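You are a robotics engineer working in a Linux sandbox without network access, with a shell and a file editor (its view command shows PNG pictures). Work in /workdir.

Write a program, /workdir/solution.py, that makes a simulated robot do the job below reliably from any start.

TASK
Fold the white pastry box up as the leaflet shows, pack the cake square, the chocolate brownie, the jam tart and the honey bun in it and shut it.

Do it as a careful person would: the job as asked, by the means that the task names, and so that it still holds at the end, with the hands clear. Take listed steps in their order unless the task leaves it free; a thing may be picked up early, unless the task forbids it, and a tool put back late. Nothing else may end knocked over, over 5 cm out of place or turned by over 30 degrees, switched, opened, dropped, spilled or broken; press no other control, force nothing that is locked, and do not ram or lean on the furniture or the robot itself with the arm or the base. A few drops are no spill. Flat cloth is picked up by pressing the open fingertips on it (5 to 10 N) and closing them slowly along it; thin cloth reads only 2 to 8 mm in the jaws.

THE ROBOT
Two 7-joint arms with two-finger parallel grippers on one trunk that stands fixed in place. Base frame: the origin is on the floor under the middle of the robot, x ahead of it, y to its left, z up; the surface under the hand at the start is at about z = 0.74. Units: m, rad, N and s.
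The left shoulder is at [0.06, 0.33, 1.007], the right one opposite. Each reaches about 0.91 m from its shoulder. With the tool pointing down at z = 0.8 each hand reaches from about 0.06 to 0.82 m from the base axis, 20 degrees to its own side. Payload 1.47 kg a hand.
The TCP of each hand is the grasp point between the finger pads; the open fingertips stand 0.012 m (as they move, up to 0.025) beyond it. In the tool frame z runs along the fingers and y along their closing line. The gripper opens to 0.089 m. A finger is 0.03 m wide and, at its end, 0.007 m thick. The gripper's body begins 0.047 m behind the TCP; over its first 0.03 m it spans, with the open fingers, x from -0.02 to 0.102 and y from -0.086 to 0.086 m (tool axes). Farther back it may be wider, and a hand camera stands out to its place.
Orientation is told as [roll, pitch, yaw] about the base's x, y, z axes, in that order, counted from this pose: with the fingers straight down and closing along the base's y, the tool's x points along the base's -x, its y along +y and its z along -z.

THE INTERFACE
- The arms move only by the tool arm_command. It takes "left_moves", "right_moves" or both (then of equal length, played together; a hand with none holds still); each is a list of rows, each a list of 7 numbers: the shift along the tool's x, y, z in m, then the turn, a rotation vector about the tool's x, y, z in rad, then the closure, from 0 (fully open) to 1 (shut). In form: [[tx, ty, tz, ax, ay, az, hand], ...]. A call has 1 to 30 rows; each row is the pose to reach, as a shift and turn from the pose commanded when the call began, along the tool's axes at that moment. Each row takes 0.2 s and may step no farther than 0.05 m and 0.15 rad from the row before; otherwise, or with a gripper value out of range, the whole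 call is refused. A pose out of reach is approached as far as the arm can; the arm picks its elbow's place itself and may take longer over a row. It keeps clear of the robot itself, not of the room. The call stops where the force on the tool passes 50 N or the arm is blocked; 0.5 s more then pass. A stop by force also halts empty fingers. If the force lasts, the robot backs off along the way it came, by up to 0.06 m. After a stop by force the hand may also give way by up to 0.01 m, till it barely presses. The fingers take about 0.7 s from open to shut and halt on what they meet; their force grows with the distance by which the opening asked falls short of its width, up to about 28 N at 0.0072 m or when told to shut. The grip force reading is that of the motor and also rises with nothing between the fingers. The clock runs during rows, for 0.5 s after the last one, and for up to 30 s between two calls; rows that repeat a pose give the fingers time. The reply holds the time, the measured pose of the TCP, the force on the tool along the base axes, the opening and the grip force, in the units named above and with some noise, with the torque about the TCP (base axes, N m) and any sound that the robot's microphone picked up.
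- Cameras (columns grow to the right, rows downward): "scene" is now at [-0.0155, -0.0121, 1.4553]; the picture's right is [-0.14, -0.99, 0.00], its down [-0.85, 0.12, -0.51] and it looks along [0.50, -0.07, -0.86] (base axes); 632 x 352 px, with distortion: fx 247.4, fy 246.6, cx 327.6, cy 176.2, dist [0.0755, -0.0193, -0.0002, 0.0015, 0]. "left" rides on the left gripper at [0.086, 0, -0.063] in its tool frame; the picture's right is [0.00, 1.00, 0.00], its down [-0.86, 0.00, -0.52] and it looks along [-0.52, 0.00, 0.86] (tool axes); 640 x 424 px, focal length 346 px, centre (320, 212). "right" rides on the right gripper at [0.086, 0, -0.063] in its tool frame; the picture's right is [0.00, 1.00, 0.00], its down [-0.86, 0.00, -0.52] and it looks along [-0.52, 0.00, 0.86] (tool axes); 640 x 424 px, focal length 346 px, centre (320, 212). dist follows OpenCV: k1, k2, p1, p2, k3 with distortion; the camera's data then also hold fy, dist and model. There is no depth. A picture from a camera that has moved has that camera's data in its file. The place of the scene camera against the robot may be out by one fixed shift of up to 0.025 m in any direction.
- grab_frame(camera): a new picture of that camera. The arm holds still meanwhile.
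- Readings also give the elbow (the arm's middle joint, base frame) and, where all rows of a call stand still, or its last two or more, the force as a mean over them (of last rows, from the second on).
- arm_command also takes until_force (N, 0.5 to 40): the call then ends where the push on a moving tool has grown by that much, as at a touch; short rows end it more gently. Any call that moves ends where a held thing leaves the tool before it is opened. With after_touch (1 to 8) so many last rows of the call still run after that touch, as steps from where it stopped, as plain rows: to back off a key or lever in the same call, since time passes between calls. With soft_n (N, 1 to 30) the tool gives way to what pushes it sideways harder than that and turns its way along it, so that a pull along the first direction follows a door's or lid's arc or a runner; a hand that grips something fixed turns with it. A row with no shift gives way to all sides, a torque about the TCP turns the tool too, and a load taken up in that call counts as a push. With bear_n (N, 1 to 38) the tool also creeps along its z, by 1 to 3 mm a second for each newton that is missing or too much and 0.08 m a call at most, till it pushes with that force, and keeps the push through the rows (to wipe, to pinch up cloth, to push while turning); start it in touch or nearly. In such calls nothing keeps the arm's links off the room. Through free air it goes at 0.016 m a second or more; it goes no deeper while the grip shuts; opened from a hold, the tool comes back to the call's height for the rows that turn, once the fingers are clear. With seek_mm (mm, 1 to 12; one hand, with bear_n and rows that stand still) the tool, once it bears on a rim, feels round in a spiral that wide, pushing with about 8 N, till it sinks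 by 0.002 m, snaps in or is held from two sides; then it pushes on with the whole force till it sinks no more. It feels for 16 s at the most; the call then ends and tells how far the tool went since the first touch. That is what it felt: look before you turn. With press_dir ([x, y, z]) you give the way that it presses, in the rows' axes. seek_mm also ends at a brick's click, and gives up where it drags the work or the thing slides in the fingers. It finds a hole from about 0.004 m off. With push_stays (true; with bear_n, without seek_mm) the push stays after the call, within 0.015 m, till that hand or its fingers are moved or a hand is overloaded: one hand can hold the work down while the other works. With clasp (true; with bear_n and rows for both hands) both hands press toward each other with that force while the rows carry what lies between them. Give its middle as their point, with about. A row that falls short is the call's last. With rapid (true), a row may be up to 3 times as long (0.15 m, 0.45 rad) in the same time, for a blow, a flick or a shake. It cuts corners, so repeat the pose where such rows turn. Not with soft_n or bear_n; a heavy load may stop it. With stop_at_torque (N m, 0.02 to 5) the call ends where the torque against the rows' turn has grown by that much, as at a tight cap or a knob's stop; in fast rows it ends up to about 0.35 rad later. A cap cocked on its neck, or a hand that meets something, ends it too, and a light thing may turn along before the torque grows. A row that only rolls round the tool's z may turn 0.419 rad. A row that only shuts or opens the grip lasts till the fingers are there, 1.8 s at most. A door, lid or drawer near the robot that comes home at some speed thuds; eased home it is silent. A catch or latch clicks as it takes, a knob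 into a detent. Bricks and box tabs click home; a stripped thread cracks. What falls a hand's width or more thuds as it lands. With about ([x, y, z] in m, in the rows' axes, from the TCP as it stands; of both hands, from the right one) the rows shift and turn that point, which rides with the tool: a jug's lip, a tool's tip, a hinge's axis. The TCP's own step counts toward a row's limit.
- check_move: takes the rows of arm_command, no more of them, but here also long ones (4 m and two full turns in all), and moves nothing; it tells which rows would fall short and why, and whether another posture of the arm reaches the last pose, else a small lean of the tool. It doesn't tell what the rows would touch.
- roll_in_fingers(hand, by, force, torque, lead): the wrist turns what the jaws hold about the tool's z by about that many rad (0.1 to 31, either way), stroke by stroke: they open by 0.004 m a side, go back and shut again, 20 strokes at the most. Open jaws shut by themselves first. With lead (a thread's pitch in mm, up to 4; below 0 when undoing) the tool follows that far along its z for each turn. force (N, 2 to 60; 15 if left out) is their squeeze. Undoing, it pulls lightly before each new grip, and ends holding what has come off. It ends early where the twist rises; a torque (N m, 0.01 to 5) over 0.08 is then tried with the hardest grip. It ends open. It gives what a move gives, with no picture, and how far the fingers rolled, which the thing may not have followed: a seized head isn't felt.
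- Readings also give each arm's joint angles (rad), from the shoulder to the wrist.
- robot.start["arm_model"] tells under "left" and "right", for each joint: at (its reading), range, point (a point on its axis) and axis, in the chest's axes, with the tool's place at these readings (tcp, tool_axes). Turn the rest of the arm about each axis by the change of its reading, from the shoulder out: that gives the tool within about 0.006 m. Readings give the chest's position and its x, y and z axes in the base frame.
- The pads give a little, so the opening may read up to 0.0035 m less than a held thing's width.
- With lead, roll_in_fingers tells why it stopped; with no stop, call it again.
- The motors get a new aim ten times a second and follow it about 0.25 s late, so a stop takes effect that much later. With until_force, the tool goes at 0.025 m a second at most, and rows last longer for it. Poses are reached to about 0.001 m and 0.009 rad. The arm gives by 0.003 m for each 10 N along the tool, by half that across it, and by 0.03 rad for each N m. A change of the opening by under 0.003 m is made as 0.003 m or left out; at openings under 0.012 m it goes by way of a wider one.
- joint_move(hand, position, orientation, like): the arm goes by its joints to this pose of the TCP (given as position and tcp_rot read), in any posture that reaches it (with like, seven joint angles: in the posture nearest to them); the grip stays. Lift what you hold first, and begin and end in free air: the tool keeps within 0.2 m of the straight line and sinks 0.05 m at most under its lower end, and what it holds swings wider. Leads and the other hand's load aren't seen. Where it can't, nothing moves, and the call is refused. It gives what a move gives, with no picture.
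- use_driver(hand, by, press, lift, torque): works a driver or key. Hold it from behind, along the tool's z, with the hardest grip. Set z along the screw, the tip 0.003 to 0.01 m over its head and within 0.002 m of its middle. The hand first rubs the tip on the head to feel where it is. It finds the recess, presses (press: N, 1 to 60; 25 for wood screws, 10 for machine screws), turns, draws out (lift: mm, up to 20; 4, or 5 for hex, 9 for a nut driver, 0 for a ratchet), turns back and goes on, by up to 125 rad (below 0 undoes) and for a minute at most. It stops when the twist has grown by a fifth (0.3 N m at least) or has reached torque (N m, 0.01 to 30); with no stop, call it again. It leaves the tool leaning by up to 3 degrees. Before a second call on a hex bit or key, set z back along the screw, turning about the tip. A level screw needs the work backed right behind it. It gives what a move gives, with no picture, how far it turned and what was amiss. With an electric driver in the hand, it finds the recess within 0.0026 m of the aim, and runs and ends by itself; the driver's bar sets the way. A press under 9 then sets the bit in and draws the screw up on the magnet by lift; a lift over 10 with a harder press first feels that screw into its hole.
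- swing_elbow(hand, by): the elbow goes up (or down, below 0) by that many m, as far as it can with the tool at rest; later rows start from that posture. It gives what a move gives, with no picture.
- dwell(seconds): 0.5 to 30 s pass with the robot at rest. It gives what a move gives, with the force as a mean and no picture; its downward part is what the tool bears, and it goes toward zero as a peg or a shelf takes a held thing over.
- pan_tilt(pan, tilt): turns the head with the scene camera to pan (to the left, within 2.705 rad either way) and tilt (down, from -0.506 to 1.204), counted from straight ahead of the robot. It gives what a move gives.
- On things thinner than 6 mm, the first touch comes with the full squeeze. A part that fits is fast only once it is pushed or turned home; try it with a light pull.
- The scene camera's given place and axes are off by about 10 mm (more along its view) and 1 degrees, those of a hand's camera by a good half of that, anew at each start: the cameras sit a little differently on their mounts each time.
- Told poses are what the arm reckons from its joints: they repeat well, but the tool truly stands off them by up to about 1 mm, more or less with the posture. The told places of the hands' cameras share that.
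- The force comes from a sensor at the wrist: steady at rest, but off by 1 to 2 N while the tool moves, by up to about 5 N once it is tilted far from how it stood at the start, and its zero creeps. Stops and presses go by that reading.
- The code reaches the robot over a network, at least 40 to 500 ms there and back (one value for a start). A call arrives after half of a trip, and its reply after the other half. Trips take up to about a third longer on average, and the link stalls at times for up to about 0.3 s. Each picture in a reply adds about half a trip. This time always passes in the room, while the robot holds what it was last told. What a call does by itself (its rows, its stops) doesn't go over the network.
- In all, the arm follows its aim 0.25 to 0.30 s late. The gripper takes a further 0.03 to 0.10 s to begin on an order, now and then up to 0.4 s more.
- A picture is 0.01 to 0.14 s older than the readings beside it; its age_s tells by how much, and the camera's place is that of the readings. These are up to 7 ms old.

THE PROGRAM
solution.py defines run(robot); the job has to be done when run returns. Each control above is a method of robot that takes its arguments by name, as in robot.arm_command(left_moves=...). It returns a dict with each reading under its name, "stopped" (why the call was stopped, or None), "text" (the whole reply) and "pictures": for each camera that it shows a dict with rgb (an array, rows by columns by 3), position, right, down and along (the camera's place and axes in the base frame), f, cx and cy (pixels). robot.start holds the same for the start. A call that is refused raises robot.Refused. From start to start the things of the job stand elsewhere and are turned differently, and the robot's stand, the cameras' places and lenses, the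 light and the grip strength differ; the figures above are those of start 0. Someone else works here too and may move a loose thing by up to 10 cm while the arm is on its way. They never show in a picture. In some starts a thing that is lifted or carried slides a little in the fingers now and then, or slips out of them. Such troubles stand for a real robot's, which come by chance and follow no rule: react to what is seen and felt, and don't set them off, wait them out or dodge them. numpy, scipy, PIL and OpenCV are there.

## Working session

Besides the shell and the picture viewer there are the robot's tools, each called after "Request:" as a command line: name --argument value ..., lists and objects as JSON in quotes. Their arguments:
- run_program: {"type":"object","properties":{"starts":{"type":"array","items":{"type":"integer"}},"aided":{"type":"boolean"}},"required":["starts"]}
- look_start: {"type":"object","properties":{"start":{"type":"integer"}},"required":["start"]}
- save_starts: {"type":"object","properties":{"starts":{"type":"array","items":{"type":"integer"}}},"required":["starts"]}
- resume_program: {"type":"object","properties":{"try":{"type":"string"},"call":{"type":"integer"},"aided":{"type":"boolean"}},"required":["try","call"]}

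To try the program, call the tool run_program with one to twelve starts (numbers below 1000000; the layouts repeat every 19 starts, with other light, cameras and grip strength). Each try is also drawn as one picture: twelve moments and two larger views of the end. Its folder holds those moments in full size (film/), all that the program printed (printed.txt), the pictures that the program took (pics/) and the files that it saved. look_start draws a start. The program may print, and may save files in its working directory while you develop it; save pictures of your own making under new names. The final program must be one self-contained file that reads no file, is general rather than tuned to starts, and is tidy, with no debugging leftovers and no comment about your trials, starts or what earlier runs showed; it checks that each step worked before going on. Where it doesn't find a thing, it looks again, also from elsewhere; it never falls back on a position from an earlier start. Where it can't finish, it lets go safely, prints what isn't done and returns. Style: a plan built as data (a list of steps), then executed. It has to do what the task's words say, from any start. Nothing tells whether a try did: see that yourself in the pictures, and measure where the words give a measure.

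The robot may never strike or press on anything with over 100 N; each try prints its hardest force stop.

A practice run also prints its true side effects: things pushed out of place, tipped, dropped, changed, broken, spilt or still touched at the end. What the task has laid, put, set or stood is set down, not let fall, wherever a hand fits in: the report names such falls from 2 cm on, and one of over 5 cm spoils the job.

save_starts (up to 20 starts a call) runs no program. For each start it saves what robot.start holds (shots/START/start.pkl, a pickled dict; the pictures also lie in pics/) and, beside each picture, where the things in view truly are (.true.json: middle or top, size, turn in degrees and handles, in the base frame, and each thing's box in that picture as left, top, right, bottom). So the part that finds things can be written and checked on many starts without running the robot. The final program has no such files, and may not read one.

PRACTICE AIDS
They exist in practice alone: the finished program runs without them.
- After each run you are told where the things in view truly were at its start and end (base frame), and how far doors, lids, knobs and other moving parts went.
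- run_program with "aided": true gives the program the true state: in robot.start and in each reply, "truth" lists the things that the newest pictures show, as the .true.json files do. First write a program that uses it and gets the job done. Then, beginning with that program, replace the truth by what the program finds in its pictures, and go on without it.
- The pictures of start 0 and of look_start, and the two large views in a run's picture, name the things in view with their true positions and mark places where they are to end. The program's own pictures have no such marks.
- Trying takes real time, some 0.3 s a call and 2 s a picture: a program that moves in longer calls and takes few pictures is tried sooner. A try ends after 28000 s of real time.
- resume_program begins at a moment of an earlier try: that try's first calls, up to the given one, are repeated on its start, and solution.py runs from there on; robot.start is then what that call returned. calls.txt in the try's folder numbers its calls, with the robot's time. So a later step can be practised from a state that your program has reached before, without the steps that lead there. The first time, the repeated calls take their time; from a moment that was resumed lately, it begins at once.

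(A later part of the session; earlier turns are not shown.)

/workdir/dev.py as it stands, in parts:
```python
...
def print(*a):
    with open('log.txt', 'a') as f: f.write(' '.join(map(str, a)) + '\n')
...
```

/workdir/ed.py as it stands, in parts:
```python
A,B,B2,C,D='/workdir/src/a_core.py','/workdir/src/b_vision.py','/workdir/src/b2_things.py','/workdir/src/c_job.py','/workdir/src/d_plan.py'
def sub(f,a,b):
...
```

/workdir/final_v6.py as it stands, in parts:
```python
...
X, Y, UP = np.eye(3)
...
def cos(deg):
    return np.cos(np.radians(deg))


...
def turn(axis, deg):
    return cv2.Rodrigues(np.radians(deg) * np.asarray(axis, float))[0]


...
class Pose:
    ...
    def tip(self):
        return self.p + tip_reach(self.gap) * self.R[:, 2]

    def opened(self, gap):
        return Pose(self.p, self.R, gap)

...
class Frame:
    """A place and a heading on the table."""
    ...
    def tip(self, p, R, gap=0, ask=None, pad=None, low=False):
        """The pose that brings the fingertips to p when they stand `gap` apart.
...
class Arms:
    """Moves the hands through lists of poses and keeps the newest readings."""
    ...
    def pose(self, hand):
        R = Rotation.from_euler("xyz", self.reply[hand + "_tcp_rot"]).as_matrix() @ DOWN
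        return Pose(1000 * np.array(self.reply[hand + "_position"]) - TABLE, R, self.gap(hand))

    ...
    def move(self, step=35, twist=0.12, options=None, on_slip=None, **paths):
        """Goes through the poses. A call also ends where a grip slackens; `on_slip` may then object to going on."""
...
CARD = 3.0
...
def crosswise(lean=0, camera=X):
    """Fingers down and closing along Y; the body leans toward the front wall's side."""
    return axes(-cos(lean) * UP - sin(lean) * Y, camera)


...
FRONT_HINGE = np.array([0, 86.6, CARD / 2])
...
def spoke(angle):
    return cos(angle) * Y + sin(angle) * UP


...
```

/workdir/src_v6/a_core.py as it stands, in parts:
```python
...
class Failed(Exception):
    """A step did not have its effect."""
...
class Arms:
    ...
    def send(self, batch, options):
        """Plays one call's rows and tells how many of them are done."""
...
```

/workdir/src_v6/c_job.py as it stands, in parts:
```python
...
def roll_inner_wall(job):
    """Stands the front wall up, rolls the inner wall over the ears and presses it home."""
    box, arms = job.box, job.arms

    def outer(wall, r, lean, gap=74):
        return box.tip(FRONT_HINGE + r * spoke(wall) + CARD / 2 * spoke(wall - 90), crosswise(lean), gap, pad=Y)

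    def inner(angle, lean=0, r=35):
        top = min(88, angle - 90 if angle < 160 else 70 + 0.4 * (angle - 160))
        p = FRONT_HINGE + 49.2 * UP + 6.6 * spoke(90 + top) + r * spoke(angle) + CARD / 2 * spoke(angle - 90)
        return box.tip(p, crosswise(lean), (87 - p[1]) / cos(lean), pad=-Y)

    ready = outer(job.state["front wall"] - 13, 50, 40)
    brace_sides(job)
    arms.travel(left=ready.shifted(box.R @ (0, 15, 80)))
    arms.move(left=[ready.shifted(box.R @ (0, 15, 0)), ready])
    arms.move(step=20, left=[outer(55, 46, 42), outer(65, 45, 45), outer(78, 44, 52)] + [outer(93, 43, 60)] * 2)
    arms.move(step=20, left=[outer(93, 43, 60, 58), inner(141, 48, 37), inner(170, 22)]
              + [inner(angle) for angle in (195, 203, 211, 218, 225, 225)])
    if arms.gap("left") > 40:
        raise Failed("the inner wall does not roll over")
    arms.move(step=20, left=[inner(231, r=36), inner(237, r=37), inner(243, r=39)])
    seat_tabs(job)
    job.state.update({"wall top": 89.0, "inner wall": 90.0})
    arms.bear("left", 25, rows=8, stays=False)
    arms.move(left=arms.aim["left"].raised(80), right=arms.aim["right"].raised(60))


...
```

Request:
resume_program --try "106_start181" --call 129 --aided true

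```text
start 181: the program ran to its end; ended at 258 s after 5 calls; force stops 0; side effects: bake box front is still touched; bake box right back ear is still touched; bake box left back ear is still touched; picture: runs/109_start181/film.png
truly, at the start (base frame, m): white pastry box middle [0.362, -0.235, 0.741], turned 162.0 degrees; cake square middle [0.329, 0.038, 0.752], turned 21.0 degrees; white pastry box inside top [0.362, -0.237, 0.743], turned 162.0 degrees; chocolate brownie middle [0.521, 0.03, 0.751], turned 54.0 degrees; jam tart middle [0.416, 0.196, 0.75], turned 36.0 degrees; honey bun middle [0.244, 0.023, 0.752], turned 168.0 degrees; box leaflet middle [0.656, -0.318, 0.873], turned -91.0 degrees; white pastry box left side middle [0.463, -0.267, 0.741], turned to 0.0 degrees (shut 90.0, open 0.0); white pastry box left back ear middle [0.43, -0.373, 0.741], turned to 0.0 degrees (shut 90.0, open 0.0); white pastry box left front ear middle [0.497, -0.16, 0.741], turned to -0.0 degrees (shut 90.0, open 0.0); white pastry box left lid wing middle [0.387, -0.474, 0.741], turned to 0.0 degrees (shut 90.0, open 0.0); white pastry box back wall middle [0.329, -0.341, 0.741], turned to -0.0 degrees (shut 90.0, open 0.0); white pastry box front wall middle [0.396, -0.129, 0.741], turned to -0.0 degrees (shut 90.0, open 0.0); white pastry box wall top middle [0.404, -0.102, 0.741], turned to -0.0 degrees (shut 90.0, open 0.0); white pastry box lid middle [0.296, -0.442, 0.741], turned to 0.0 degrees (shut 90.0, open 0.0); white pastry box inner wall middle [0.413, -0.076, 0.741], turned to 0.0 degrees (shut 90.0, open 0.0)
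truly, at the end (base frame, m): white pastry box middle [0.331, -0.184, 0.744], turned 178.0 degrees; cake square middle [0.329, 0.038, 0.752], turned 21.0 degrees; white pastry box inside top [0.33, -0.186, 0.746], turned 178.0 degrees; chocolate brownie middle [0.521, 0.03, 0.751], turned 54.0 degrees; honey bun middle [0.244, 0.023, 0.752], turned 168.0 degrees; white pastry box wall top middle [0.333, -0.102, 0.798], turned to 48.0 degrees (shut 90.0, open 0.0); white pastry box inner wall middle [0.332, -0.124, 0.815], turned to 1.4 degrees (shut 90.0, open 0.0); white pastry box front wall middle [0.333, -0.099, 0.772], turned to 90.5 degrees (shut 90.0, open 0.0); white pastry box left back ear middle [0.381, -0.267, 0.765], turned to 95.3 degrees (shut 90.0, open 0.0); white pastry box right back ear middle [0.275, -0.264, 0.765], turned to 94.1 degrees (shut 90.0, open 0.0); white pastry box back wall middle [0.327, -0.295, 0.742], turned to 3.4 degrees (shut 90.0, open 0.0); white pastry box left front ear middle [0.384, -0.103, 0.77], turned to 90.5 degrees (shut 90.0, open 0.0); white pastry box left side middle [0.411, -0.187, 0.769], turned to 92.0 degrees (shut 90.0, open 0.0); white pastry box right side middle [0.25, -0.183, 0.769], turned to 92.0 degrees (shut 90.0, open 0.0); white pastry box lid middle [0.324, -0.401, 0.743], turned to -1.8 degrees (shut 90.0, open 0.0); white pastry box left lid wing middle [0.42, -0.407, 0.743], turned to 1.3 degrees (shut 90.0, open 0.0)
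truly, parts that move: white pastry box left side turns from 90 (shut) to 0 (open) degrees: 0 at the start, 0 to 92 on the way, 92 at the end; white pastry box left back ear turns from 90 (shut) to 0 (open) degrees: 0 at the start, 0 to 95.3 on the way, 95.3 at the end; white pastry box left front ear turns from 90 (shut) to 0 (open) degrees: -0 at the start, -0 to 90.5 on the way, 90.5 at the end; white pastry box left lid wing turns from 90 (shut) to 0 (open) degrees: 0 at the start, 0 to 1.3 on the way, 1.3 at the end; white pastry box back wall turns from 90 (shut) to 0 (open) degrees: -0 at the start, -0 to 3.4 on the way, 3.4 at the end; white pastry box front wall turns from 90 (shut) to 0 (open) degrees: -0 at the start, -0 to 90.5 on the way, 90.5 at the end; white pastry box wall top turns from 90 (shut) to 0 (open) degrees: -0 at the start, -0 to 48 on the way, 48 at the end; white pastry box lid turns from 90 (shut) to 0 (open) degrees: 0 at the start, -1.8 to 0 on the way, -1.8 at the end
252.3 gap 0.0748 0.8 L [0.6, 2.4, -0.1] R [0.3297, -0.2638, 0.7988] [-2.2, -1.4, 17.2] ([0.33, -0.183, 0.741], 0) {'front wall': 88.7, 'left back ear': 91.2, 'right back ear': 90.8} None
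253.4 gap 0.0704 1.3 L [0.6, 3.4, -0.2] R [0.3297, -0.264, 0.7989] [-2.0, -1.8, 16.7] ([0.33, -0.183, 0.742], 0) {'front wall': 90.5, 'left back ear': 91.5, 'right back ear': 91.1} None
254.6 gap 0.0663 2.3 L [0.4, 5.0, 0.5] R [0.3297, -0.2642, 0.7989] [-2.0, -2.5, 16.6] ([0.33, -0.183, 0.743], 1) {'front wall': 90.5, 'left back ear': 91.8, 'right back ear': 91.4} None
255.6 gap 0.0636 3.1 L [0.4, 7.1, 0.8] R [0.3297, -0.2642, 0.7989] [-1.8, -2.6, 16.7] ([0.33, -0.183, 0.743], 1) {'front wall': 90.5, 'left back ear': 92.4, 'right back ear': 91.7} None
256.8 gap 0.0588 3.4 L [0.5, 8.4, 1.0] R [0.3298, -0.2642, 0.7989] [-1.6, -3.0, 16.5] ([0.331, -0.184, 0.743], 1) {'front wall': 90.5, 'left back ear': 94.4, 'right back ear': 93.1} None
258.0 gap 0.0551 3.2 L [1.0, 8.8, 1.1] R [0.3298, -0.2643, 0.7989] [-1.7, -3.4, 16.6] ([0.331, -0.184, 0.744], 2) {'front wall': 90.5, 'left back ear': 95.3, 'right back ear': 94.1} None
```

```bash
cd /workdir && cp final_v6.py solution.py && cat >> solution.py <<'E'

def show(r):
    t={x['name'].replace('white pastry box ',''):x for x in r.get('truth') or []}
    b=t.get('white pastry box')
    print(r["time"], "gap", r["left_finger_gap"], r["left_gripper_force"], "L", r["left_contact_force"], "R", r["right_position"], r["right_contact_force"], b and (b['centre'], b['tilt']), {k:t[k]['now'] for k in ('front wall','left back ear','right back ear','wall top','inner wall') if k in t}, r.get("stopped"))
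def run(robot):
    show(robot.start)
    arms=Arms(robot)
    now=arms.pose('left')
    box=Frame(0,0,0)
    def outer(wall, r, lean, gap=74, ask=None):
        return box.tip(FRONT_HINGE + r * spoke(wall) + CARD / 2 * spoke(wall - 90), crosswise(lean), gap, ask, pad=Y)
    def inner(angle, lean=0, r=35):
        top = min(88, angle - 90 if angle < 160 else 70 + 0.4 * (angle - 160))
        p = FRONT_HINGE + 49.2 * UP + 6.6 * spoke(90 + top) + r * spoke(angle) + CARD / 2 * spoke(angle - 90)
        return box.tip(p, crosswise(lean), (87 - p[1]) / cos(lean), pad=-Y)
    o=outer(93,43,60); M=now.R@o.R.T; yaw=np.degrees(np.arctan2(M[1,0],M[0,0])); org=now.p-turn(UP,yaw)@o.p
    box=Frame(org[0],org[1],yaw); print(org,yaw)
    arms.aim['left']=now.opened(74)
    arms.move(step=20, left=[outer(93, 43, 60, gap, gap + 4) for gap in (70, 66, 62, 58)] + [outer(93, 43, 60, 58), inner(141, 48, 37), inner(170, 22)]
              + [inner(angle) for angle in (195, 203, 211, 218, 225, 225)])
    show(arms.reply)
E
```

```text
(no output)
```

Request:
resume_program --try "106_start181" --call 129 --aided true

```text
start 181: the program ran to its end; ended at 258 s after 2 calls; force stops 0; side effects: bake box inner is still touched; bake box right back ear is still touched; bake box left back ear is still touched; picture: runs/110_start181/film.png
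truly, at the start (base frame, m): white pastry box middle [0.362, -0.235, 0.741], turned 162.0 degrees; cake square middle [0.329, 0.038, 0.752], turned 21.0 degrees; white pastry box inside top [0.362, -0.237, 0.743], turned 162.0 degrees; chocolate brownie middle [0.521, 0.03, 0.751], turned 54.0 degrees; jam tart middle [0.416, 0.196, 0.75], turned 36.0 degrees; honey bun middle [0.244, 0.023, 0.752], turned 168.0 degrees; box leaflet middle [0.656, -0.318, 0.873], turned -91.0 degrees; white pastry box left side middle [0.463, -0.267, 0.741], turned to 0.0 degrees (shut 90.0, open 0.0); white pastry box left back ear middle [0.43, -0.373, 0.741], turned to 0.0 degrees (shut 90.0, open 0.0); white pastry box left front ear middle [0.497, -0.16, 0.741], turned to -0.0 degrees (shut 90.0, open 0.0); white pastry box left lid wing middle [0.387, -0.474, 0.741], turned to 0.0 degrees (shut 90.0, open 0.0); white pastry box back wall middle [0.329, -0.341, 0.741], turned to -0.0 degrees (shut 90.0, open 0.0); white pastry box front wall middle [0.396, -0.129, 0.741], turned to -0.0 degrees (shut 90.0, open 0.0); white pastry box wall top middle [0.404, -0.102, 0.741], turned to -0.0 degrees (shut 90.0, open 0.0); white pastry box lid middle [0.296, -0.442, 0.741], turned to 0.0 degrees (shut 90.0, open 0.0); white pastry box inner wall middle [0.413, -0.076, 0.741], turned to 0.0 degrees (shut 90.0, open 0.0)
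truly, at the end (base frame, m): white pastry box middle [0.33, -0.183, 0.741], turned 179.0 degrees; cake square middle [0.329, 0.038, 0.752], turned 21.0 degrees; white pastry box inside top [0.33, -0.184, 0.743], turned 179.0 degrees; jam tart middle [0.416, 0.196, 0.75], turned 36.0 degrees; honey bun middle [0.244, 0.023, 0.752], turned 168.0 degrees; white pastry box wall top middle [0.332, -0.1, 0.79], turned to 92.5 degrees (shut 90.0, open 0.0); white pastry box inner wall middle [0.331, -0.122, 0.774], turned to 37.3 degrees (shut 90.0, open 0.0); white pastry box front wall middle [0.332, -0.096, 0.766], turned to 90.5 degrees (shut 90.0, open 0.0); white pastry box left front ear middle [0.384, -0.101, 0.765], turned to 90.3 degrees (shut 90.0, open 0.0); white pastry box left back ear middle [0.381, -0.267, 0.765], turned to 91.5 degrees (shut 90.0, open 0.0); white pastry box back wall middle [0.327, -0.294, 0.743], turned to 3.4 degrees (shut 90.0, open 0.0); white pastry box right back ear middle [0.275, -0.264, 0.765], turned to 91.2 degrees (shut 90.0, open 0.0); white pastry box left side middle [0.411, -0.185, 0.766], turned to 91.6 degrees (shut 90.0, open 0.0); white pastry box right side middle [0.249, -0.181, 0.766], turned to 91.6 degrees (shut 90.0, open 0.0); white pastry box lid middle [0.325, -0.4, 0.747], turned to -1.8 degrees (shut 90.0, open 0.0); white pastry box left lid wing middle [0.421, -0.405, 0.747], turned to 1.3 degrees (shut 90.0, open 0.0)
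truly, parts that move: white pastry box left side turns from 90 (shut) to 0 (open) degrees: 0 at the start, 0 to 92 on the way, 91.6 at the end; white pastry box left back ear turns from 90 (shut) to 0 (open) degrees: 0 at the start, 0 to 91.5 on the way, 91.5 at the end; white pastry box left front ear turns from 90 (shut) to 0 (open) degrees: -0 at the start, -0 to 90.5 on the way, 90.3 at the end; white pastry box left lid wing turns from 90 (shut) to 0 (open) degrees: 0 at the start, 0 to 1.3 on the way, 1.3 at the end; white pastry box back wall turns from 90 (shut) to 0 (open) degrees: -0 at the start, -0 to 3.4 on the way, 3.4 at the end; white pastry box front wall turns from 90 (shut) to 0 (open) degrees: -0 at the start, -0 to 90.5 on the way, 90.5 at the end; white pastry box wall top turns from 90 (shut) to 0 (open) degrees: -0 at the start, -0 to 92.5 on the way, 92.5 at the end; white pastry box lid turns from 90 (shut) to 0 (open) degrees: 0 at the start, -1.8 to 0 on the way, -1.8 at the end
252.3 gap 0.0748 0.8 L [0.6, 2.4, -0.1] R [0.3297, -0.2638, 0.7988] [-2.2, -1.4, 17.2] ([0.33, -0.183, 0.741], 0) {'front wall': 88.7, 'left back ear': 91.2, 'right back ear': 90.8, 'wall top': 48.0, 'inner wall': 1.4} None
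[ 3.29436010e+02 -1.81090193e+02  8.26901058e-02] -1.294463698696229
258.4 gap 0.0326 1.2 L [1.0, 0.0, 5.1] R [0.3298, -0.2637, 0.7992] [-1.9, -0.9, 16.2] ([0.33, -0.183, 0.741], 0) {'front wall': 90.5, 'left back ear': 91.5, 'right back ear': 91.2, 'wall top': 92.4, 'inner wall': 37.3} None
```

```bash
cd /workdir; sed -n 50,64p runs/106_start182/calls.txt; python - <<'E'
import glob
for r in ('090_start142','090_start145','094_start156','094_start157','094_start164','093_start168','092_start158','082_start113','082_start118','076_start109'):
    L=[l.split() for l in open(f'/workdir/runs/{r}/calls.txt')]; t=0; segs=[]; cur=[]
    for n,tt,_,k,*_ in L:
        dt=float(tt)-t; t=float(tt)
        if k=='grab_frame':
            if cur: segs.append(cur); cur=[]
        else: cur.append((int(n),f'{dt:.1f}'+('J' if k=='joint_move' else '')))
    print(r)
    for s in segs:
        if len(s)>=4 and 50<s[0][0]<135 and len(s)<22: print('  ',s[0][0],' '.join(x[1] for x in s))
E
```

```text
50 93.2 s arm_command
51 94.4 s arm_command
52 95.8 s arm_command
53 95.9 s grab_frame
54 96.0 s grab_frame
55 97.8 s arm_command
56 99.2 s arm_command
57 100.2 s arm_command
58 102.6 s arm_command
59 103.8 s arm_command
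60 103.9 s grab_frame
61 104.0 s grab_frame
62 106.1 s arm_command
63 107.5 s arm_command
64 109.1 s arm_command
090_start142
   52 2.5 1.2 1.5 1.6 6.3 2.6 1.3 1.6
   62 2.7 2.2 1.6 2.1 3.6 3.1 2.0 1.3 2.1
   73 1.9 1.5 1.6 1.4 3.7 2.6 2.4 2.2 1.3
   84 2.1 5.5 1.4 1.7 1.1 3.7 3.0 2.1 1.2 5.5
   96 2.4 5.4 1.4 1.7 1.0 3.7 3.0 2.2 1.3 5.4
   108 2.8 1.8 2.3 3.3 4.0 2.6
   116 4.3 6.3 1.4 1.7 4.8 1.6 1.3 2.0 2.7 3.8 5.4 1.8J
090_start145
   52 3.5 1.5 2.6 1.9 6.6 3.7 1.8 1.9
   62 3.1 1.7 1.9 2.4 4.1 3.3 2.4 1.7 3.0
   73 2.2 2.0 1.9 1.8 4.7 2.9 2.5 2.4 1.6
   84 2.6 5.8 1.9 1.9 2.1 4.0 3.3 2.4 1.4 5.8
   96 3.6 5.8 1.7 1.9 1.5 3.9 3.3 2.4 1.6 5.7
   108 2.9 3.0 3.5 3.4 4.2 2.9
   116 4.5 5.8 1.9 2.0 5.0 2.0 1.5 2.3 3.0 3.9 5.7
094_start156
   52 3.3 1.5 1.6 1.9 6.4 3.6 1.6 1.8
   62 2.0 1.6 1.9 3.0 4.8 3.2 2.3 1.4 2.2
   73 2.1 1.6 1.8 1.6 3.8 3.4 2.4 2.3 2.2J 1.4
   85 2.5 5.7 1.6 1.9 1.8 3.8 3.1 2.4 1.4 5.6
   97 2.5 5.6 1.6 1.8 1.2 3.9 3.2 2.3 1.4 5.8
   109 2.6 2.2 2.6 3.3 4.2 2.0
   117 3.7 5.6 1.6 1.8 4.8 1.7 1.5 2.3 2.9 3.8 5.6
094_start157
   61 1.9 1.5 1.6 1.4 3.6 3.1 2.8 1.2 1.2
   72 2.9 6.3 1.4 1.6 1.8 3.6 3.1 2.2 1.3 5.5
   84 2.3 5.4 1.4 1.7 1.0 3.8 3.0 2.2 1.2 5.6
   96 2.5 1.9 2.5 3.0 4.4 2.6
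   104 4.0 5.5 1.4 1.6 5.0 1.7 1.2 1.9 2.7 3.6 6.2
   117 6.3 1.0 2.5 1.6 1.6 3.1 1.4 2.1 0.8 2.2 2.1 1.1J 2.3J 6.0 2.5J
094_start164
   52 2.5 1.4 1.6 1.8 6.4 2.8 1.5 1.7
   62 2.2 1.6 1.2 2.4 1.4
   69 2.5 1.6 1.8 2.2 3.8 3.2 2.3 1.4 2.0
   80 2.6 1.5 1.8 1.6 3.8 3.2 2.4 1.4 1.4
   91 2.6 5.6 1.6 1.8 1.2 3.8 3.2 2.2 1.4 5.6
   103 2.6 5.6 1.7 1.8 1.4 3.7 3.2 2.3 1.4 6.2
   115 2.7 2.8 2.5 3.2 5.2 2.0
   123 3.5 5.7 2.4 1.8 5.0 1.8 1.6 3.1 2.8 4.5 5.8
093_start168
   59 2.4 1.4 1.7 2.3 4.4 2.7 2.3 2.0 1.2
   70 2.6 5.4 1.4 1.7 1.1 4.5 3.0 2.2 1.2 5.5
   82 2.5 5.4 1.5 1.6 1.0 3.7 3.0 2.1 1.2 5.4
   94 2.8 1.8 2.5 3.0 3.8 2.7
   102 4.0 5.5 1.4 1.6 4.7 1.6 1.2 1.7 2.6 3.6 5.5
092_start158
   53 3.4 1.4 1.7 1.8 6.3 3.6 1.5 1.6
   63 2.1 1.6 1.9 2.2 3.9 3.2 2.4 1.5 2.0
   74 2.2 1.6 1.8 1.7 3.8 3.3 2.2 1.6 1.5
   85 2.5 5.7 1.6 1.9 2.5 4.4 3.8 3.2 1.8 6.2
   97 2.6 5.6 1.8 1.4 2.2 2.7 6.4J 5.7 3.1J
   108 2.8 5.6 1.7 1.8 1.2 3.9 3.2 2.3 1.4 6.2
   120 3.7 2.0 2.7 3.2 4.2 2.9
   128 4.6 5.7 1.6 1.8 5.1 1.8 2.3 3.1 2.8 4.1 5.8
082_start113
   54 2.5 1.6 1.8 2.2 3.9 3.3 2.2 1.6 2.2
   65 2.3 1.8 1.8 1.7 3.8 2.9 2.4 2.5 2.9J 1.4
   77 2.8 5.6 1.6 1.9 1.4 4.0 3.2 2.2 1.4 5.6
   89 2.5 5.6 1.7 1.8 2.0 4.6 3.2 2.2 1.5 5.7
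   101 2.8 2.1 2.6 3.2 4.4 2.0
   109 3.7 5.6 1.6 1.8 5.0 1.9 1.4 2.3 2.8 4.2 5.6
082_start118
   58 2.3 2.5 1.9 2.4 3.9 3.3 2.5 1.6 3.0
   69 2.2 1.7 2.0 1.8 3.9 3.0 2.5 2.4 2.2J 1.5
   81 2.7 5.7 1.7 1.9 1.4 3.9 3.3 2.5 1.5 5.7
   93 2.7 5.7 1.7 2.0 1.5 3.9 3.3 2.4 1.5 5.7 2.1J
   106 3.0 2.1 2.7 3.3 4.7 2.9
   114 3.8 6.5 1.7 1.9 5.2 1.9 1.5 2.4 2.9 4.7 5.8
076_start109
   53 1.9 2.5 1.9 3.0 4.7 3.3 2.4 1.5 2.0
   64 2.4 1.8 1.9 1.8 3.8 3.3 3.1 1.7 1.9
   75 2.3 6.4 1.9 1.5 2.1 2.7 1.9J 5.8 2.7J
   86 2.2 5.7 1.7 1.9 1.3 3.8 3.3 2.3 1.4 5.8
   98 2.5 5.7 1.7 1.9 1.4 3.8 3.3 2.6 1.5 5.7
   110 2.4 2.2 2.6 3.3 4.1 2.9
   118 4.2 5.8 2.4 1.9 5.1 2.1 1.8 3.1 2.8 3.9 5.8
```

Request:
resume_program --try "105_start175" --call 137 --aided true

```text
start 175: the program crashed; ended at 307 s after 1 calls; force stops 1, the hardest at 50 N; side effects: bake box front is still touched; bake box inner is still touched; bake box right back ear is still touched; bake box left back ear is still touched; picture: runs/111_start175/film.png
truly, at the start (base frame, m): white pastry box middle [0.393, -0.148, 0.741], turned 168.0 degrees; cake square middle [0.411, 0.146, 0.752], turned -46.0 degrees; white pastry box inside top [0.393, -0.15, 0.743], turned 168.0 degrees; chocolate brownie middle [0.524, 0.178, 0.751], turned -121.0 degrees; jam tart middle [0.329, 0.177, 0.75], turned 115.0 degrees; honey bun middle [0.257, 0.083, 0.752], turned 36.0 degrees; white pastry box left side middle [0.497, -0.171, 0.741], turned to 0.0 degrees (shut 90.0, open 0.0); box leaflet middle [0.66, -0.187, 0.873], turned -91.0 degrees; white pastry box front wall middle [0.417, -0.039, 0.741], turned to -0.0 degrees (shut 90.0, open 0.0); white pastry box left front ear middle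 [0.521, -0.061, 0.741], turned to -0.0 degrees (shut 90.0, open 0.0); white pastry box wall top middle [0.423, -0.012, 0.741], turned to -0.0 degrees (shut 90.0, open 0.0); white pastry box inner wall middle [0.429, 0.015, 0.741], turned to 0.0 degrees (shut 90.0, open 0.0); white pastry box back wall middle [0.369, -0.257, 0.741], turned to -0.0 degrees (shut 90.0, open 0.0); white pastry box right side middle [0.289, -0.125, 0.741], turned to 0.0 degrees (shut 90.0, open 0.0); white pastry box left back ear middle [0.473, -0.279, 0.741], turned to 0.0 degrees (shut 90.0, open 0.0); white pastry box right front ear middle [0.314, -0.015, 0.741], turned to -0.0 degrees (shut 90.0, open 0.0)
truly, at the end (base frame, m): white pastry box middle [0.326, -0.161, 0.743], turned 179.0 degrees; cake square middle [0.411, 0.146, 0.752], turned -46.0 degrees; white pastry box inside top [0.326, -0.163, 0.744], turned 179.0 degrees; chocolate brownie middle [0.524, 0.178, 0.751], turned -121.0 degrees; jam tart middle [0.329, 0.177, 0.75], turned 115.0 degrees; honey bun middle [0.257, 0.083, 0.752], turned 36.0 degrees; white pastry box wall top middle [0.327, -0.079, 0.793], turned to 89.1 degrees (shut 90.0, open 0.0); white pastry box inner wall middle [0.327, -0.104, 0.782], turned to 26.0 degrees (shut 90.0, open 0.0); white pastry box front wall middle [0.327, -0.075, 0.768], turned to 90.3 degrees (shut 90.0, open 0.0); white pastry box left back ear middle [0.378, -0.243, 0.766], turned to 93.8 degrees (shut 90.0, open 0.0); white pastry box left front ear middle [0.379, -0.08, 0.768], turned to 91.5 degrees (shut 90.0, open 0.0); white pastry box back wall middle [0.324, -0.272, 0.742], turned to 3.0 degrees (shut 90.0, open 0.0); white pastry box right front ear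 middle [0.276, -0.078, 0.767], turned to 91.8 degrees (shut 90.0, open 0.0); white pastry box right back ear middle [0.271, -0.241, 0.765], turned to 95.4 degrees (shut 90.0, open 0.0); white pastry box left side middle [0.407, -0.163, 0.767], turned to 90.7 degrees (shut 90.0, open 0.0); white pastry box right side middle [0.245, -0.16, 0.767], turned to 91.6 degrees (shut 90.0, open 0.0)
truly, parts that move: white pastry box left side turns from 90 (shut) to 0 (open) degrees: 0 at the start, 0 to 140.5 on the way, 90.7 at the end; white pastry box front wall turns from 90 (shut) to 0 (open) degrees: -0 at the start, -0 to 94.4 on the way, 90.3 at the end; white pastry box left front ear turns from 90 (shut) to 0 (open) degrees: -0 at the start, -12.4 to 172 on the way, 91.5 at the end; white pastry box wall top turns from 90 (shut) to 0 (open) degrees: -0 at the start, -0 to 95.8 on the way, 89.1 at the end; white pastry box inner wall turns from 90 (shut) to 0 (open) degrees: 0 at the start, 0 to 26.2 on the way, 26 at the end; white pastry box back wall turns from 90 (shut) to 0 (open) degrees: -0 at the start, -0.3 to 21.6 on the way, 3 at the end; white pastry box right side turns from 90 (shut) to 0 (open) degrees: 0 at the start, 0 to 137 on the way, 91.6 at the end; white pastry box left back ear turns from 90 (shut) to 0 (open) degrees: 0 at the start, -12.4 to 172 on the way, 93.8 at the end
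302.2 gap 0.0748 1.6 L [1.3, 2.1, -0.1] R [0.3265, -0.242, 0.7986] [-1.9, -0.6, 15.7] ([0.326, -0.16, 0.742], 0) {'front wall': 87.2, 'left back ear': 92.4, 'right back ear': 93.8, 'wall top': 49.5, 'inner wall': 1.3} None
[ 3.25156036e+02 -1.58709457e+02 -1.17309894e-01] -0.3777312264869363
Traceback (most recent call last):
  File "solution.py", line 1651, in run
    arms.move(step=20, left=[outer(93, 43, 60, gap, gap + 4) for gap in (70, 66, 62, 58)] + [outer(93, 43, 60, 58), inner(141, 48, 37), inner(170, 22)]
    ~~~~~~~~~^^^^^^^^^^^^^^^^^^^^^^^^^^^^^^^^^^^^^^^^^^^^^^^^^^^^^^^^^^^^^^^^^^^^^^^^^^^^^^^^^^^^^^^^^^^^^^^^^^^^^^^^^^^^^^^^^^^^^^^^^^^^^^^^^^^^^^^^^^
  File "solution.py", line 196, in move
    raise Failed("the arm was stopped: " + str(self.reply["stopped"]))
<run_path>.Failed: the arm was stopped: stopped in row 18 (right hand): the force on the tool passed its limit at 50 N (the readings are from after the stop); the commanded pose is now the measured one
```

Request:
resume_program --try "106_start206" --call 122 --aided true

```text
start 206: the program ran to its end; ended at 254 s after 2 calls; force stops 0; side effects: bake box front is still touched; bake box inner is still touched; bake box right back ear is still touched; bake box left back ear is still touched; picture: runs/112_start206/film.png
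truly, at the start (base frame, m): white pastry box middle [0.382, -0.308, 0.741], turned -179.0 degrees; cake square middle [0.516, -0.019, 0.752], turned -152.0 degrees; white pastry box inside top [0.382, -0.309, 0.743], turned -179.0 degrees; chocolate brownie middle [0.312, 0.067, 0.751], turned 11.0 degrees; jam tart middle [0.401, -0.049, 0.75], turned 17.0 degrees; honey bun middle [0.344, 0.178, 0.752], turned 13.0 degrees; white pastry box front wall middle [0.379, -0.196, 0.741], turned to -0.0 degrees (shut 90.0, open 0.0); white pastry box wall top middle [0.378, -0.168, 0.741], turned to -0.0 degrees (shut 90.0, open 0.0); white pastry box left front ear middle [0.485, -0.193, 0.741], turned to -0.0 degrees (shut 90.0, open 0.0); white pastry box inner wall middle [0.378, -0.141, 0.741], turned to 0.0 degrees (shut 90.0, open 0.0); white pastry box left side middle [0.488, -0.305, 0.741], turned to 0.0 degrees (shut 90.0, open 0.0); white pastry box right front ear middle [0.273, -0.198, 0.741], turned to -0.0 degrees (shut 90.0, open 0.0); box leaflet middle [0.636, -0.354, 0.873], turned -87.0 degrees; white pastry box right side middle [0.276, -0.31, 0.741], turned to 0.0 degrees (shut 90.0, open 0.0); white pastry box back wall middle [0.385, -0.419, 0.741], turned to -0.0 degrees (shut 90.0, open 0.0); white pastry box left back ear middle [0.49, -0.416, 0.741], turned to 0.0 degrees (shut 90.0, open 0.0)
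truly, at the end (base frame, m): white pastry box middle [0.353, -0.217, 0.741], turned 174.0 degrees; cake square middle [0.516, -0.019, 0.752], turned -152.0 degrees; white pastry box inside top [0.352, -0.219, 0.743], turned 174.0 degrees; chocolate brownie middle [0.312, 0.067, 0.751], turned 11.0 degrees; jam tart middle [0.401, -0.049, 0.75], turned 17.0 degrees; honey bun middle [0.344, 0.178, 0.752], turned 13.0 degrees; white pastry box wall top middle [0.361, -0.135, 0.79], turned to 90.1 degrees (shut 90.0, open 0.0); white pastry box inner wall middle [0.359, -0.157, 0.775], turned to 39.5 degrees (shut 90.0, open 0.0); white pastry box front wall middle [0.361, -0.131, 0.766], turned to 90.5 degrees (shut 90.0, open 0.0); white pastry box left front ear middle [0.412, -0.141, 0.765], turned to 91.8 degrees (shut 90.0, open 0.0); white pastry box right front ear middle [0.309, -0.13, 0.765], turned to 91.8 degrees (shut 90.0, open 0.0); white pastry box left back ear middle [0.397, -0.305, 0.765], turned to 90.9 degrees (shut 90.0, open 0.0); white pastry box back wall middle [0.341, -0.328, 0.743], turned to 3.6 degrees (shut 90.0, open 0.0); white pastry box right back ear middle [0.291, -0.294, 0.765], turned to 91.5 degrees (shut 90.0, open 0.0); white pastry box left side middle [0.433, -0.225, 0.766], turned to 91.6 degrees (shut 90.0, open 0.0); white pastry box right side middle [0.272, -0.209, 0.766], turned to 91.6 degrees (shut 90.0, open 0.0)
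truly, parts that move: white pastry box front wall turns from 90 (shut) to 0 (open) degrees: -0 at the start, -0 to 93.4 on the way, 90.5 at the end; white pastry box wall top turns from 90 (shut) to 0 (open) degrees: -0 at the start, -0 to 91.8 on the way, 90.1 at the end; white pastry box left front ear turns from 90 (shut) to 0 (open) degrees: -0 at the start, -15 to 172 on the way, 91.8 at the end; white pastry box inner wall turns from 90 (shut) to 0 (open) degrees: 0 at the start, 0 to 39.5 on the way, 39.5 at the end; white pastry box left side turns from 90 (shut) to 0 (open) degrees: 0 at the start, 0 to 141.8 on the way, 91.6 at the end; white pastry box right front ear turns from 90 (shut) to 0 (open) degrees: -0 at the start, -3 to 172 on the way, 91.8 at the end; white pastry box right side turns from 90 (shut) to 0 (open) degrees: 0 at the start, 0 to 136.8 on the way, 91.6 at the end; white pastry box back wall turns from 90 (shut) to 0 (open) degrees: -0 at the start, -0 to 23.5 on the way, 3.6 at the end
247.4 gap 0.0749 0.6 L [0.2, 2.1, 0.6] R [0.3449, -0.2974, 0.7985] [-3.2, -0.2, 17.4] ([0.352, -0.217, 0.742], 0) {'front wall': 88.7, 'left back ear': 90.3, 'right back ear': 90.7, 'wall top': 47.0, 'inner wall': 1.4} None
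[ 351.43187521 -214.78581373    0.88269011] -5.820830280229743
253.6 gap 0.0323 1.5 L [1.4, -1.3, 4.7] R [0.3452, -0.2974, 0.7986] [-1.8, -1.4, 16.3] ([0.353, -0.217, 0.741], 0) {'front wall': 90.5, 'left back ear': 90.9, 'right back ear': 91.5, 'wall top': 90.0, 'inner wall': 39.5} None
```

```bash
cd /workdir && cp solution.py x_roll.py && python - <<'E'
s=open('/workdir/x_roll.py').read()
i=s.rindex("    arms.move(step=20, left=[outer(93, 43, 60, gap")
s=s[:i]+'''    path=[outer(93, 43, 60, gap, gap + 4) for gap in (70, 66, 62, 58)] + [outer(93, 43, 60, 58), inner(141, 48, 37), inner(170, 22)] + [inner(angle) for angle in (195, 203, 211, 218, 225, 225)]
    rows=arms.rows({'left':path},20,0.12)['left']
    for a,b in ((0,11),(11,14),(14,15),(15,16),(16,17),(17,18),(18,20)):
        arms.send({'left':rows[a:b]},{}); show(arms.reply)
        if b in (15,): robot.grab_frame(camera='right'); robot.grab_frame(camera='left')
'''
open('/workdir/solution.py','w').write(s)
E
```

```text
(no output)
```

Request:
resume_program --try "105_start175" --call 137 --aided true

```text
start 175: the program ran to its end; ended at 313 s after 9 calls; force stops 0; side effects: bake box front is still touched; bake box inner is still touched; bake box right back ear is still touched; bake box left back ear is still touched; picture: runs/113_start175/film.png
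truly, at the start (base frame, m): white pastry box middle [0.393, -0.148, 0.741], turned 168.0 degrees; cake square middle [0.411, 0.146, 0.752], turned -46.0 degrees; white pastry box inside top [0.393, -0.15, 0.743], turned 168.0 degrees; chocolate brownie middle [0.524, 0.178, 0.751], turned -121.0 degrees; jam tart middle [0.329, 0.177, 0.75], turned 115.0 degrees; honey bun middle [0.257, 0.083, 0.752], turned 36.0 degrees; white pastry box left side middle [0.497, -0.171, 0.741], turned to 0.0 degrees (shut 90.0, open 0.0); box leaflet middle [0.66, -0.187, 0.873], turned -91.0 degrees; white pastry box front wall middle [0.417, -0.039, 0.741], turned to -0.0 degrees (shut 90.0, open 0.0); white pastry box left front ear middle [0.521, -0.061, 0.741], turned to -0.0 degrees (shut 90.0, open 0.0); white pastry box wall top middle [0.423, -0.012, 0.741], turned to -0.0 degrees (shut 90.0, open 0.0); white pastry box inner wall middle [0.429, 0.015, 0.741], turned to 0.0 degrees (shut 90.0, open 0.0); white pastry box back wall middle [0.369, -0.257, 0.741], turned to -0.0 degrees (shut 90.0, open 0.0); white pastry box right side middle [0.289, -0.125, 0.741], turned to 0.0 degrees (shut 90.0, open 0.0); white pastry box left back ear middle [0.473, -0.279, 0.741], turned to 0.0 degrees (shut 90.0, open 0.0); white pastry box right front ear middle [0.314, -0.015, 0.741], turned to -0.0 degrees (shut 90.0, open 0.0)
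truly, at the end (base frame, m): white pastry box middle [0.326, -0.16, 0.741], turned 179.0 degrees; cake square middle [0.411, 0.146, 0.752], turned -46.0 degrees; white pastry box inside top [0.326, -0.162, 0.743], turned 179.0 degrees; jam tart middle [0.329, 0.177, 0.75], turned 115.0 degrees; honey bun middle [0.257, 0.083, 0.752], turned 36.0 degrees; white pastry box wall top middle [0.327, -0.077, 0.79], turned to 97.0 degrees (shut 90.0, open 0.0); white pastry box inner wall middle [0.327, -0.1, 0.774], turned to 31.4 degrees (shut 90.0, open 0.0); white pastry box front wall middle [0.327, -0.074, 0.766], turned to 90.5 degrees (shut 90.0, open 0.0); white pastry box left front ear middle [0.379, -0.078, 0.765], turned to 91.4 degrees (shut 90.0, open 0.0); white pastry box left back ear middle [0.378, -0.243, 0.765], turned to 92.5 degrees (shut 90.0, open 0.0); white pastry box back wall middle [0.325, -0.271, 0.743], turned to 3.0 degrees (shut 90.0, open 0.0); white pastry box right back ear middle [0.272, -0.241, 0.765], turned to 94.0 degrees (shut 90.0, open 0.0); white pastry box left side middle [0.407, -0.161, 0.766], turned to 91.6 degrees (shut 90.0, open 0.0); white pastry box right side middle [0.245, -0.159, 0.766], turned to 91.6 degrees (shut 90.0, open 0.0); white pastry box lid middle [0.323, -0.377, 0.746], turned to -1.8 degrees (shut 90.0, open 0.0); white pastry box left lid wing middle [0.419, -0.382, 0.746], turned to 1.3 degrees (shut 90.0, open 0.0)
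truly, parts that move: white pastry box left side turns from 90 (shut) to 0 (open) degrees: 0 at the start, 0 to 92 on the way, 91.6 at the end; white pastry box front wall turns from 90 (shut) to 0 (open) degrees: -0 at the start, -0 to 90.5 on the way, 90.5 at the end; white pastry box left front ear turns from 90 (shut) to 0 (open) degrees: -0 at the start, -0 to 91.8 on the way, 91.4 at the end; white pastry box wall top turns from 90 (shut) to 0 (open) degrees: -0 at the start, -0 to 97 on the way, 97 at the end; white pastry box inner wall turns from 90 (shut) to 0 (open) degrees: 0 at the start, 0 to 31.4 on the way, 31.4 at the end; white pastry box back wall turns from 90 (shut) to 0 (open) degrees: -0 at the start, -0 to 3.1 on the way, 3 at the end; white pastry box right side turns from 90 (shut) to 0 (open) degrees: 0 at the start, 0 to 92 on the way, 91.6 at the end; white pastry box left back ear turns from 90 (shut) to 0 (open) degrees: 0 at the start, 0 to 92.5 on the way, 92.5 at the end
302.2 gap 0.0748 1.6 L [1.3, 2.1, -0.1] R [0.3265, -0.242, 0.7986] [-1.9, -0.6, 15.7] ([0.326, -0.16, 0.742], 0) {'front wall': 87.2, 'left back ear': 92.4, 'right back ear': 93.8, 'wall top': 49.5, 'inner wall': 1.3} None
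[ 3.25156036e+02 -1.58709457e+02 -1.17309894e-01] -0.3777312264869363
305.4 gap 0.0428 0.3 L [-0.1, 1.9, 1.6] R [0.3266, -0.242, 0.7985] [-1.8, -0.4, 15.3] ([0.326, -0.16, 0.741], 0) {'front wall': 89.8, 'left back ear': 92.3, 'right back ear': 93.7, 'wall top': 70.7, 'inner wall': 8.2} None
306.8 gap 0.0408 2.8 L [-1.1, 4.5, 6.7] R [0.3265, -0.242, 0.7985] [-2.0, -0.6, 15.8] ([0.326, -0.16, 0.741], 0) {'front wall': 89.5, 'left back ear': 92.3, 'right back ear': 93.7, 'wall top': 74.1, 'inner wall': 23.8} None
307.9 gap 0.0412 3.2 L [-1.2, 4.7, 5.9] R [0.3266, -0.2419, 0.7987] [-1.5, -0.5, 15.6] ([0.326, -0.16, 0.741], 0) {'front wall': 89.4, 'left back ear': 92.5, 'right back ear': 93.9, 'wall top': 74.4, 'inner wall': 29.0} None
309.6 gap 0.0404 1.8 L [0.0, 2.4, 4.4] R [0.3267, -0.242, 0.7989] [-1.6, -0.8, 15.8] ([0.326, -0.16, 0.741], 0) {'front wall': 89.6, 'left back ear': 92.5, 'right back ear': 93.9, 'wall top': 80.3, 'inner wall': 30.2} None
310.7 gap 0.0384 2.2 L [-0.4, 2.7, 4.9] R [0.3267, -0.242, 0.7989] [-1.8, -0.7, 16.0] ([0.326, -0.16, 0.741], 0) {'front wall': 90.1, 'left back ear': 92.5, 'right back ear': 93.9, 'wall top': 86.8, 'inner wall': 30.1} None
311.7 gap 0.036 2.2 L [-0.5, 2.9, 6.5] R [0.3267, -0.242, 0.7989] [-1.8, -0.5, 16.4] ([0.326, -0.16, 0.741], 0) {'front wall': 90.3, 'left back ear': 92.5, 'right back ear': 94.0, 'wall top': 92.5, 'inner wall': 30.2} None
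312.9 gap 0.0336 3.5 L [-0.2, 2.7, 5.3] R [0.3267, -0.242, 0.7989] [-1.8, -0.8, 16.0] ([0.326, -0.16, 0.741], 0) {'front wall': 90.5, 'left back ear': 92.5, 'right back ear': 94.0, 'wall top': 96.9, 'inner wall': 31.4} None
```

```bash
cd /workdir && python - <<'E'
p='src/c_job.py'; s=open(p).read()
a='''    def outer(wall, r, lean, gap=74):
        return box.tip(FRONT_HINGE + r * spoke(wall) + CARD / 2 * spoke(wall - 90), crosswise(lean), gap, pad=Y)
'''
b='''    def outer(wall, r, lean, gap=74, ask=None):
        return box.tip(FRONT_HINGE + r * spoke(wall) + CARD / 2 * spoke(wall - 90), crosswise(lean), gap, ask, pad=Y)
'''
assert a in s; s=s.replace(a,b)
a='''    arms.move(step=20, left=[outer(93, 43, 60, 58), inner(141, 48, 37), inner(170, 22)]
'''
b='''    # The fingers are quicker than the arm, so they close a row behind it; else they would shove the tray.
    closing = [outer(93, 43, 60, gap, gap + 4) for gap in (70, 66, 62, 58)]
    arms.move(step=20, left=closing + [outer(93, 43, 60, 58), inner(141, 48, 37), inner(170, 22)]
'''
assert a in s; s=s.replace(a,b)
open(p,'w').write(s)
E
cat > src/x_break.py <<'E'
BOTH=1
_move = Arms.move
BROKEN = []
def move(A, *a, **k):
    f = sys._getframe(1)
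    roll = f.f_code.co_name == 'roll_inner_wall' and isinstance(k.get('left'), list)
    if roll and len(k['left']) == 13 and not BROKEN:
        k['left'] = k['left'][:10]; _move(A, *a, **k); BROKEN.append(1); raise Failed('test break 1')
    _move(A, *a, **k)
    if roll and len(k['left']) == 3 and len(BROKEN) == 1:
        BROKEN.append(2); raise Failed('test break 2')
Arms.move = move
E
./mk dev to=11 cheat=0 exp=x_break.py
```

```text
(no output)
```

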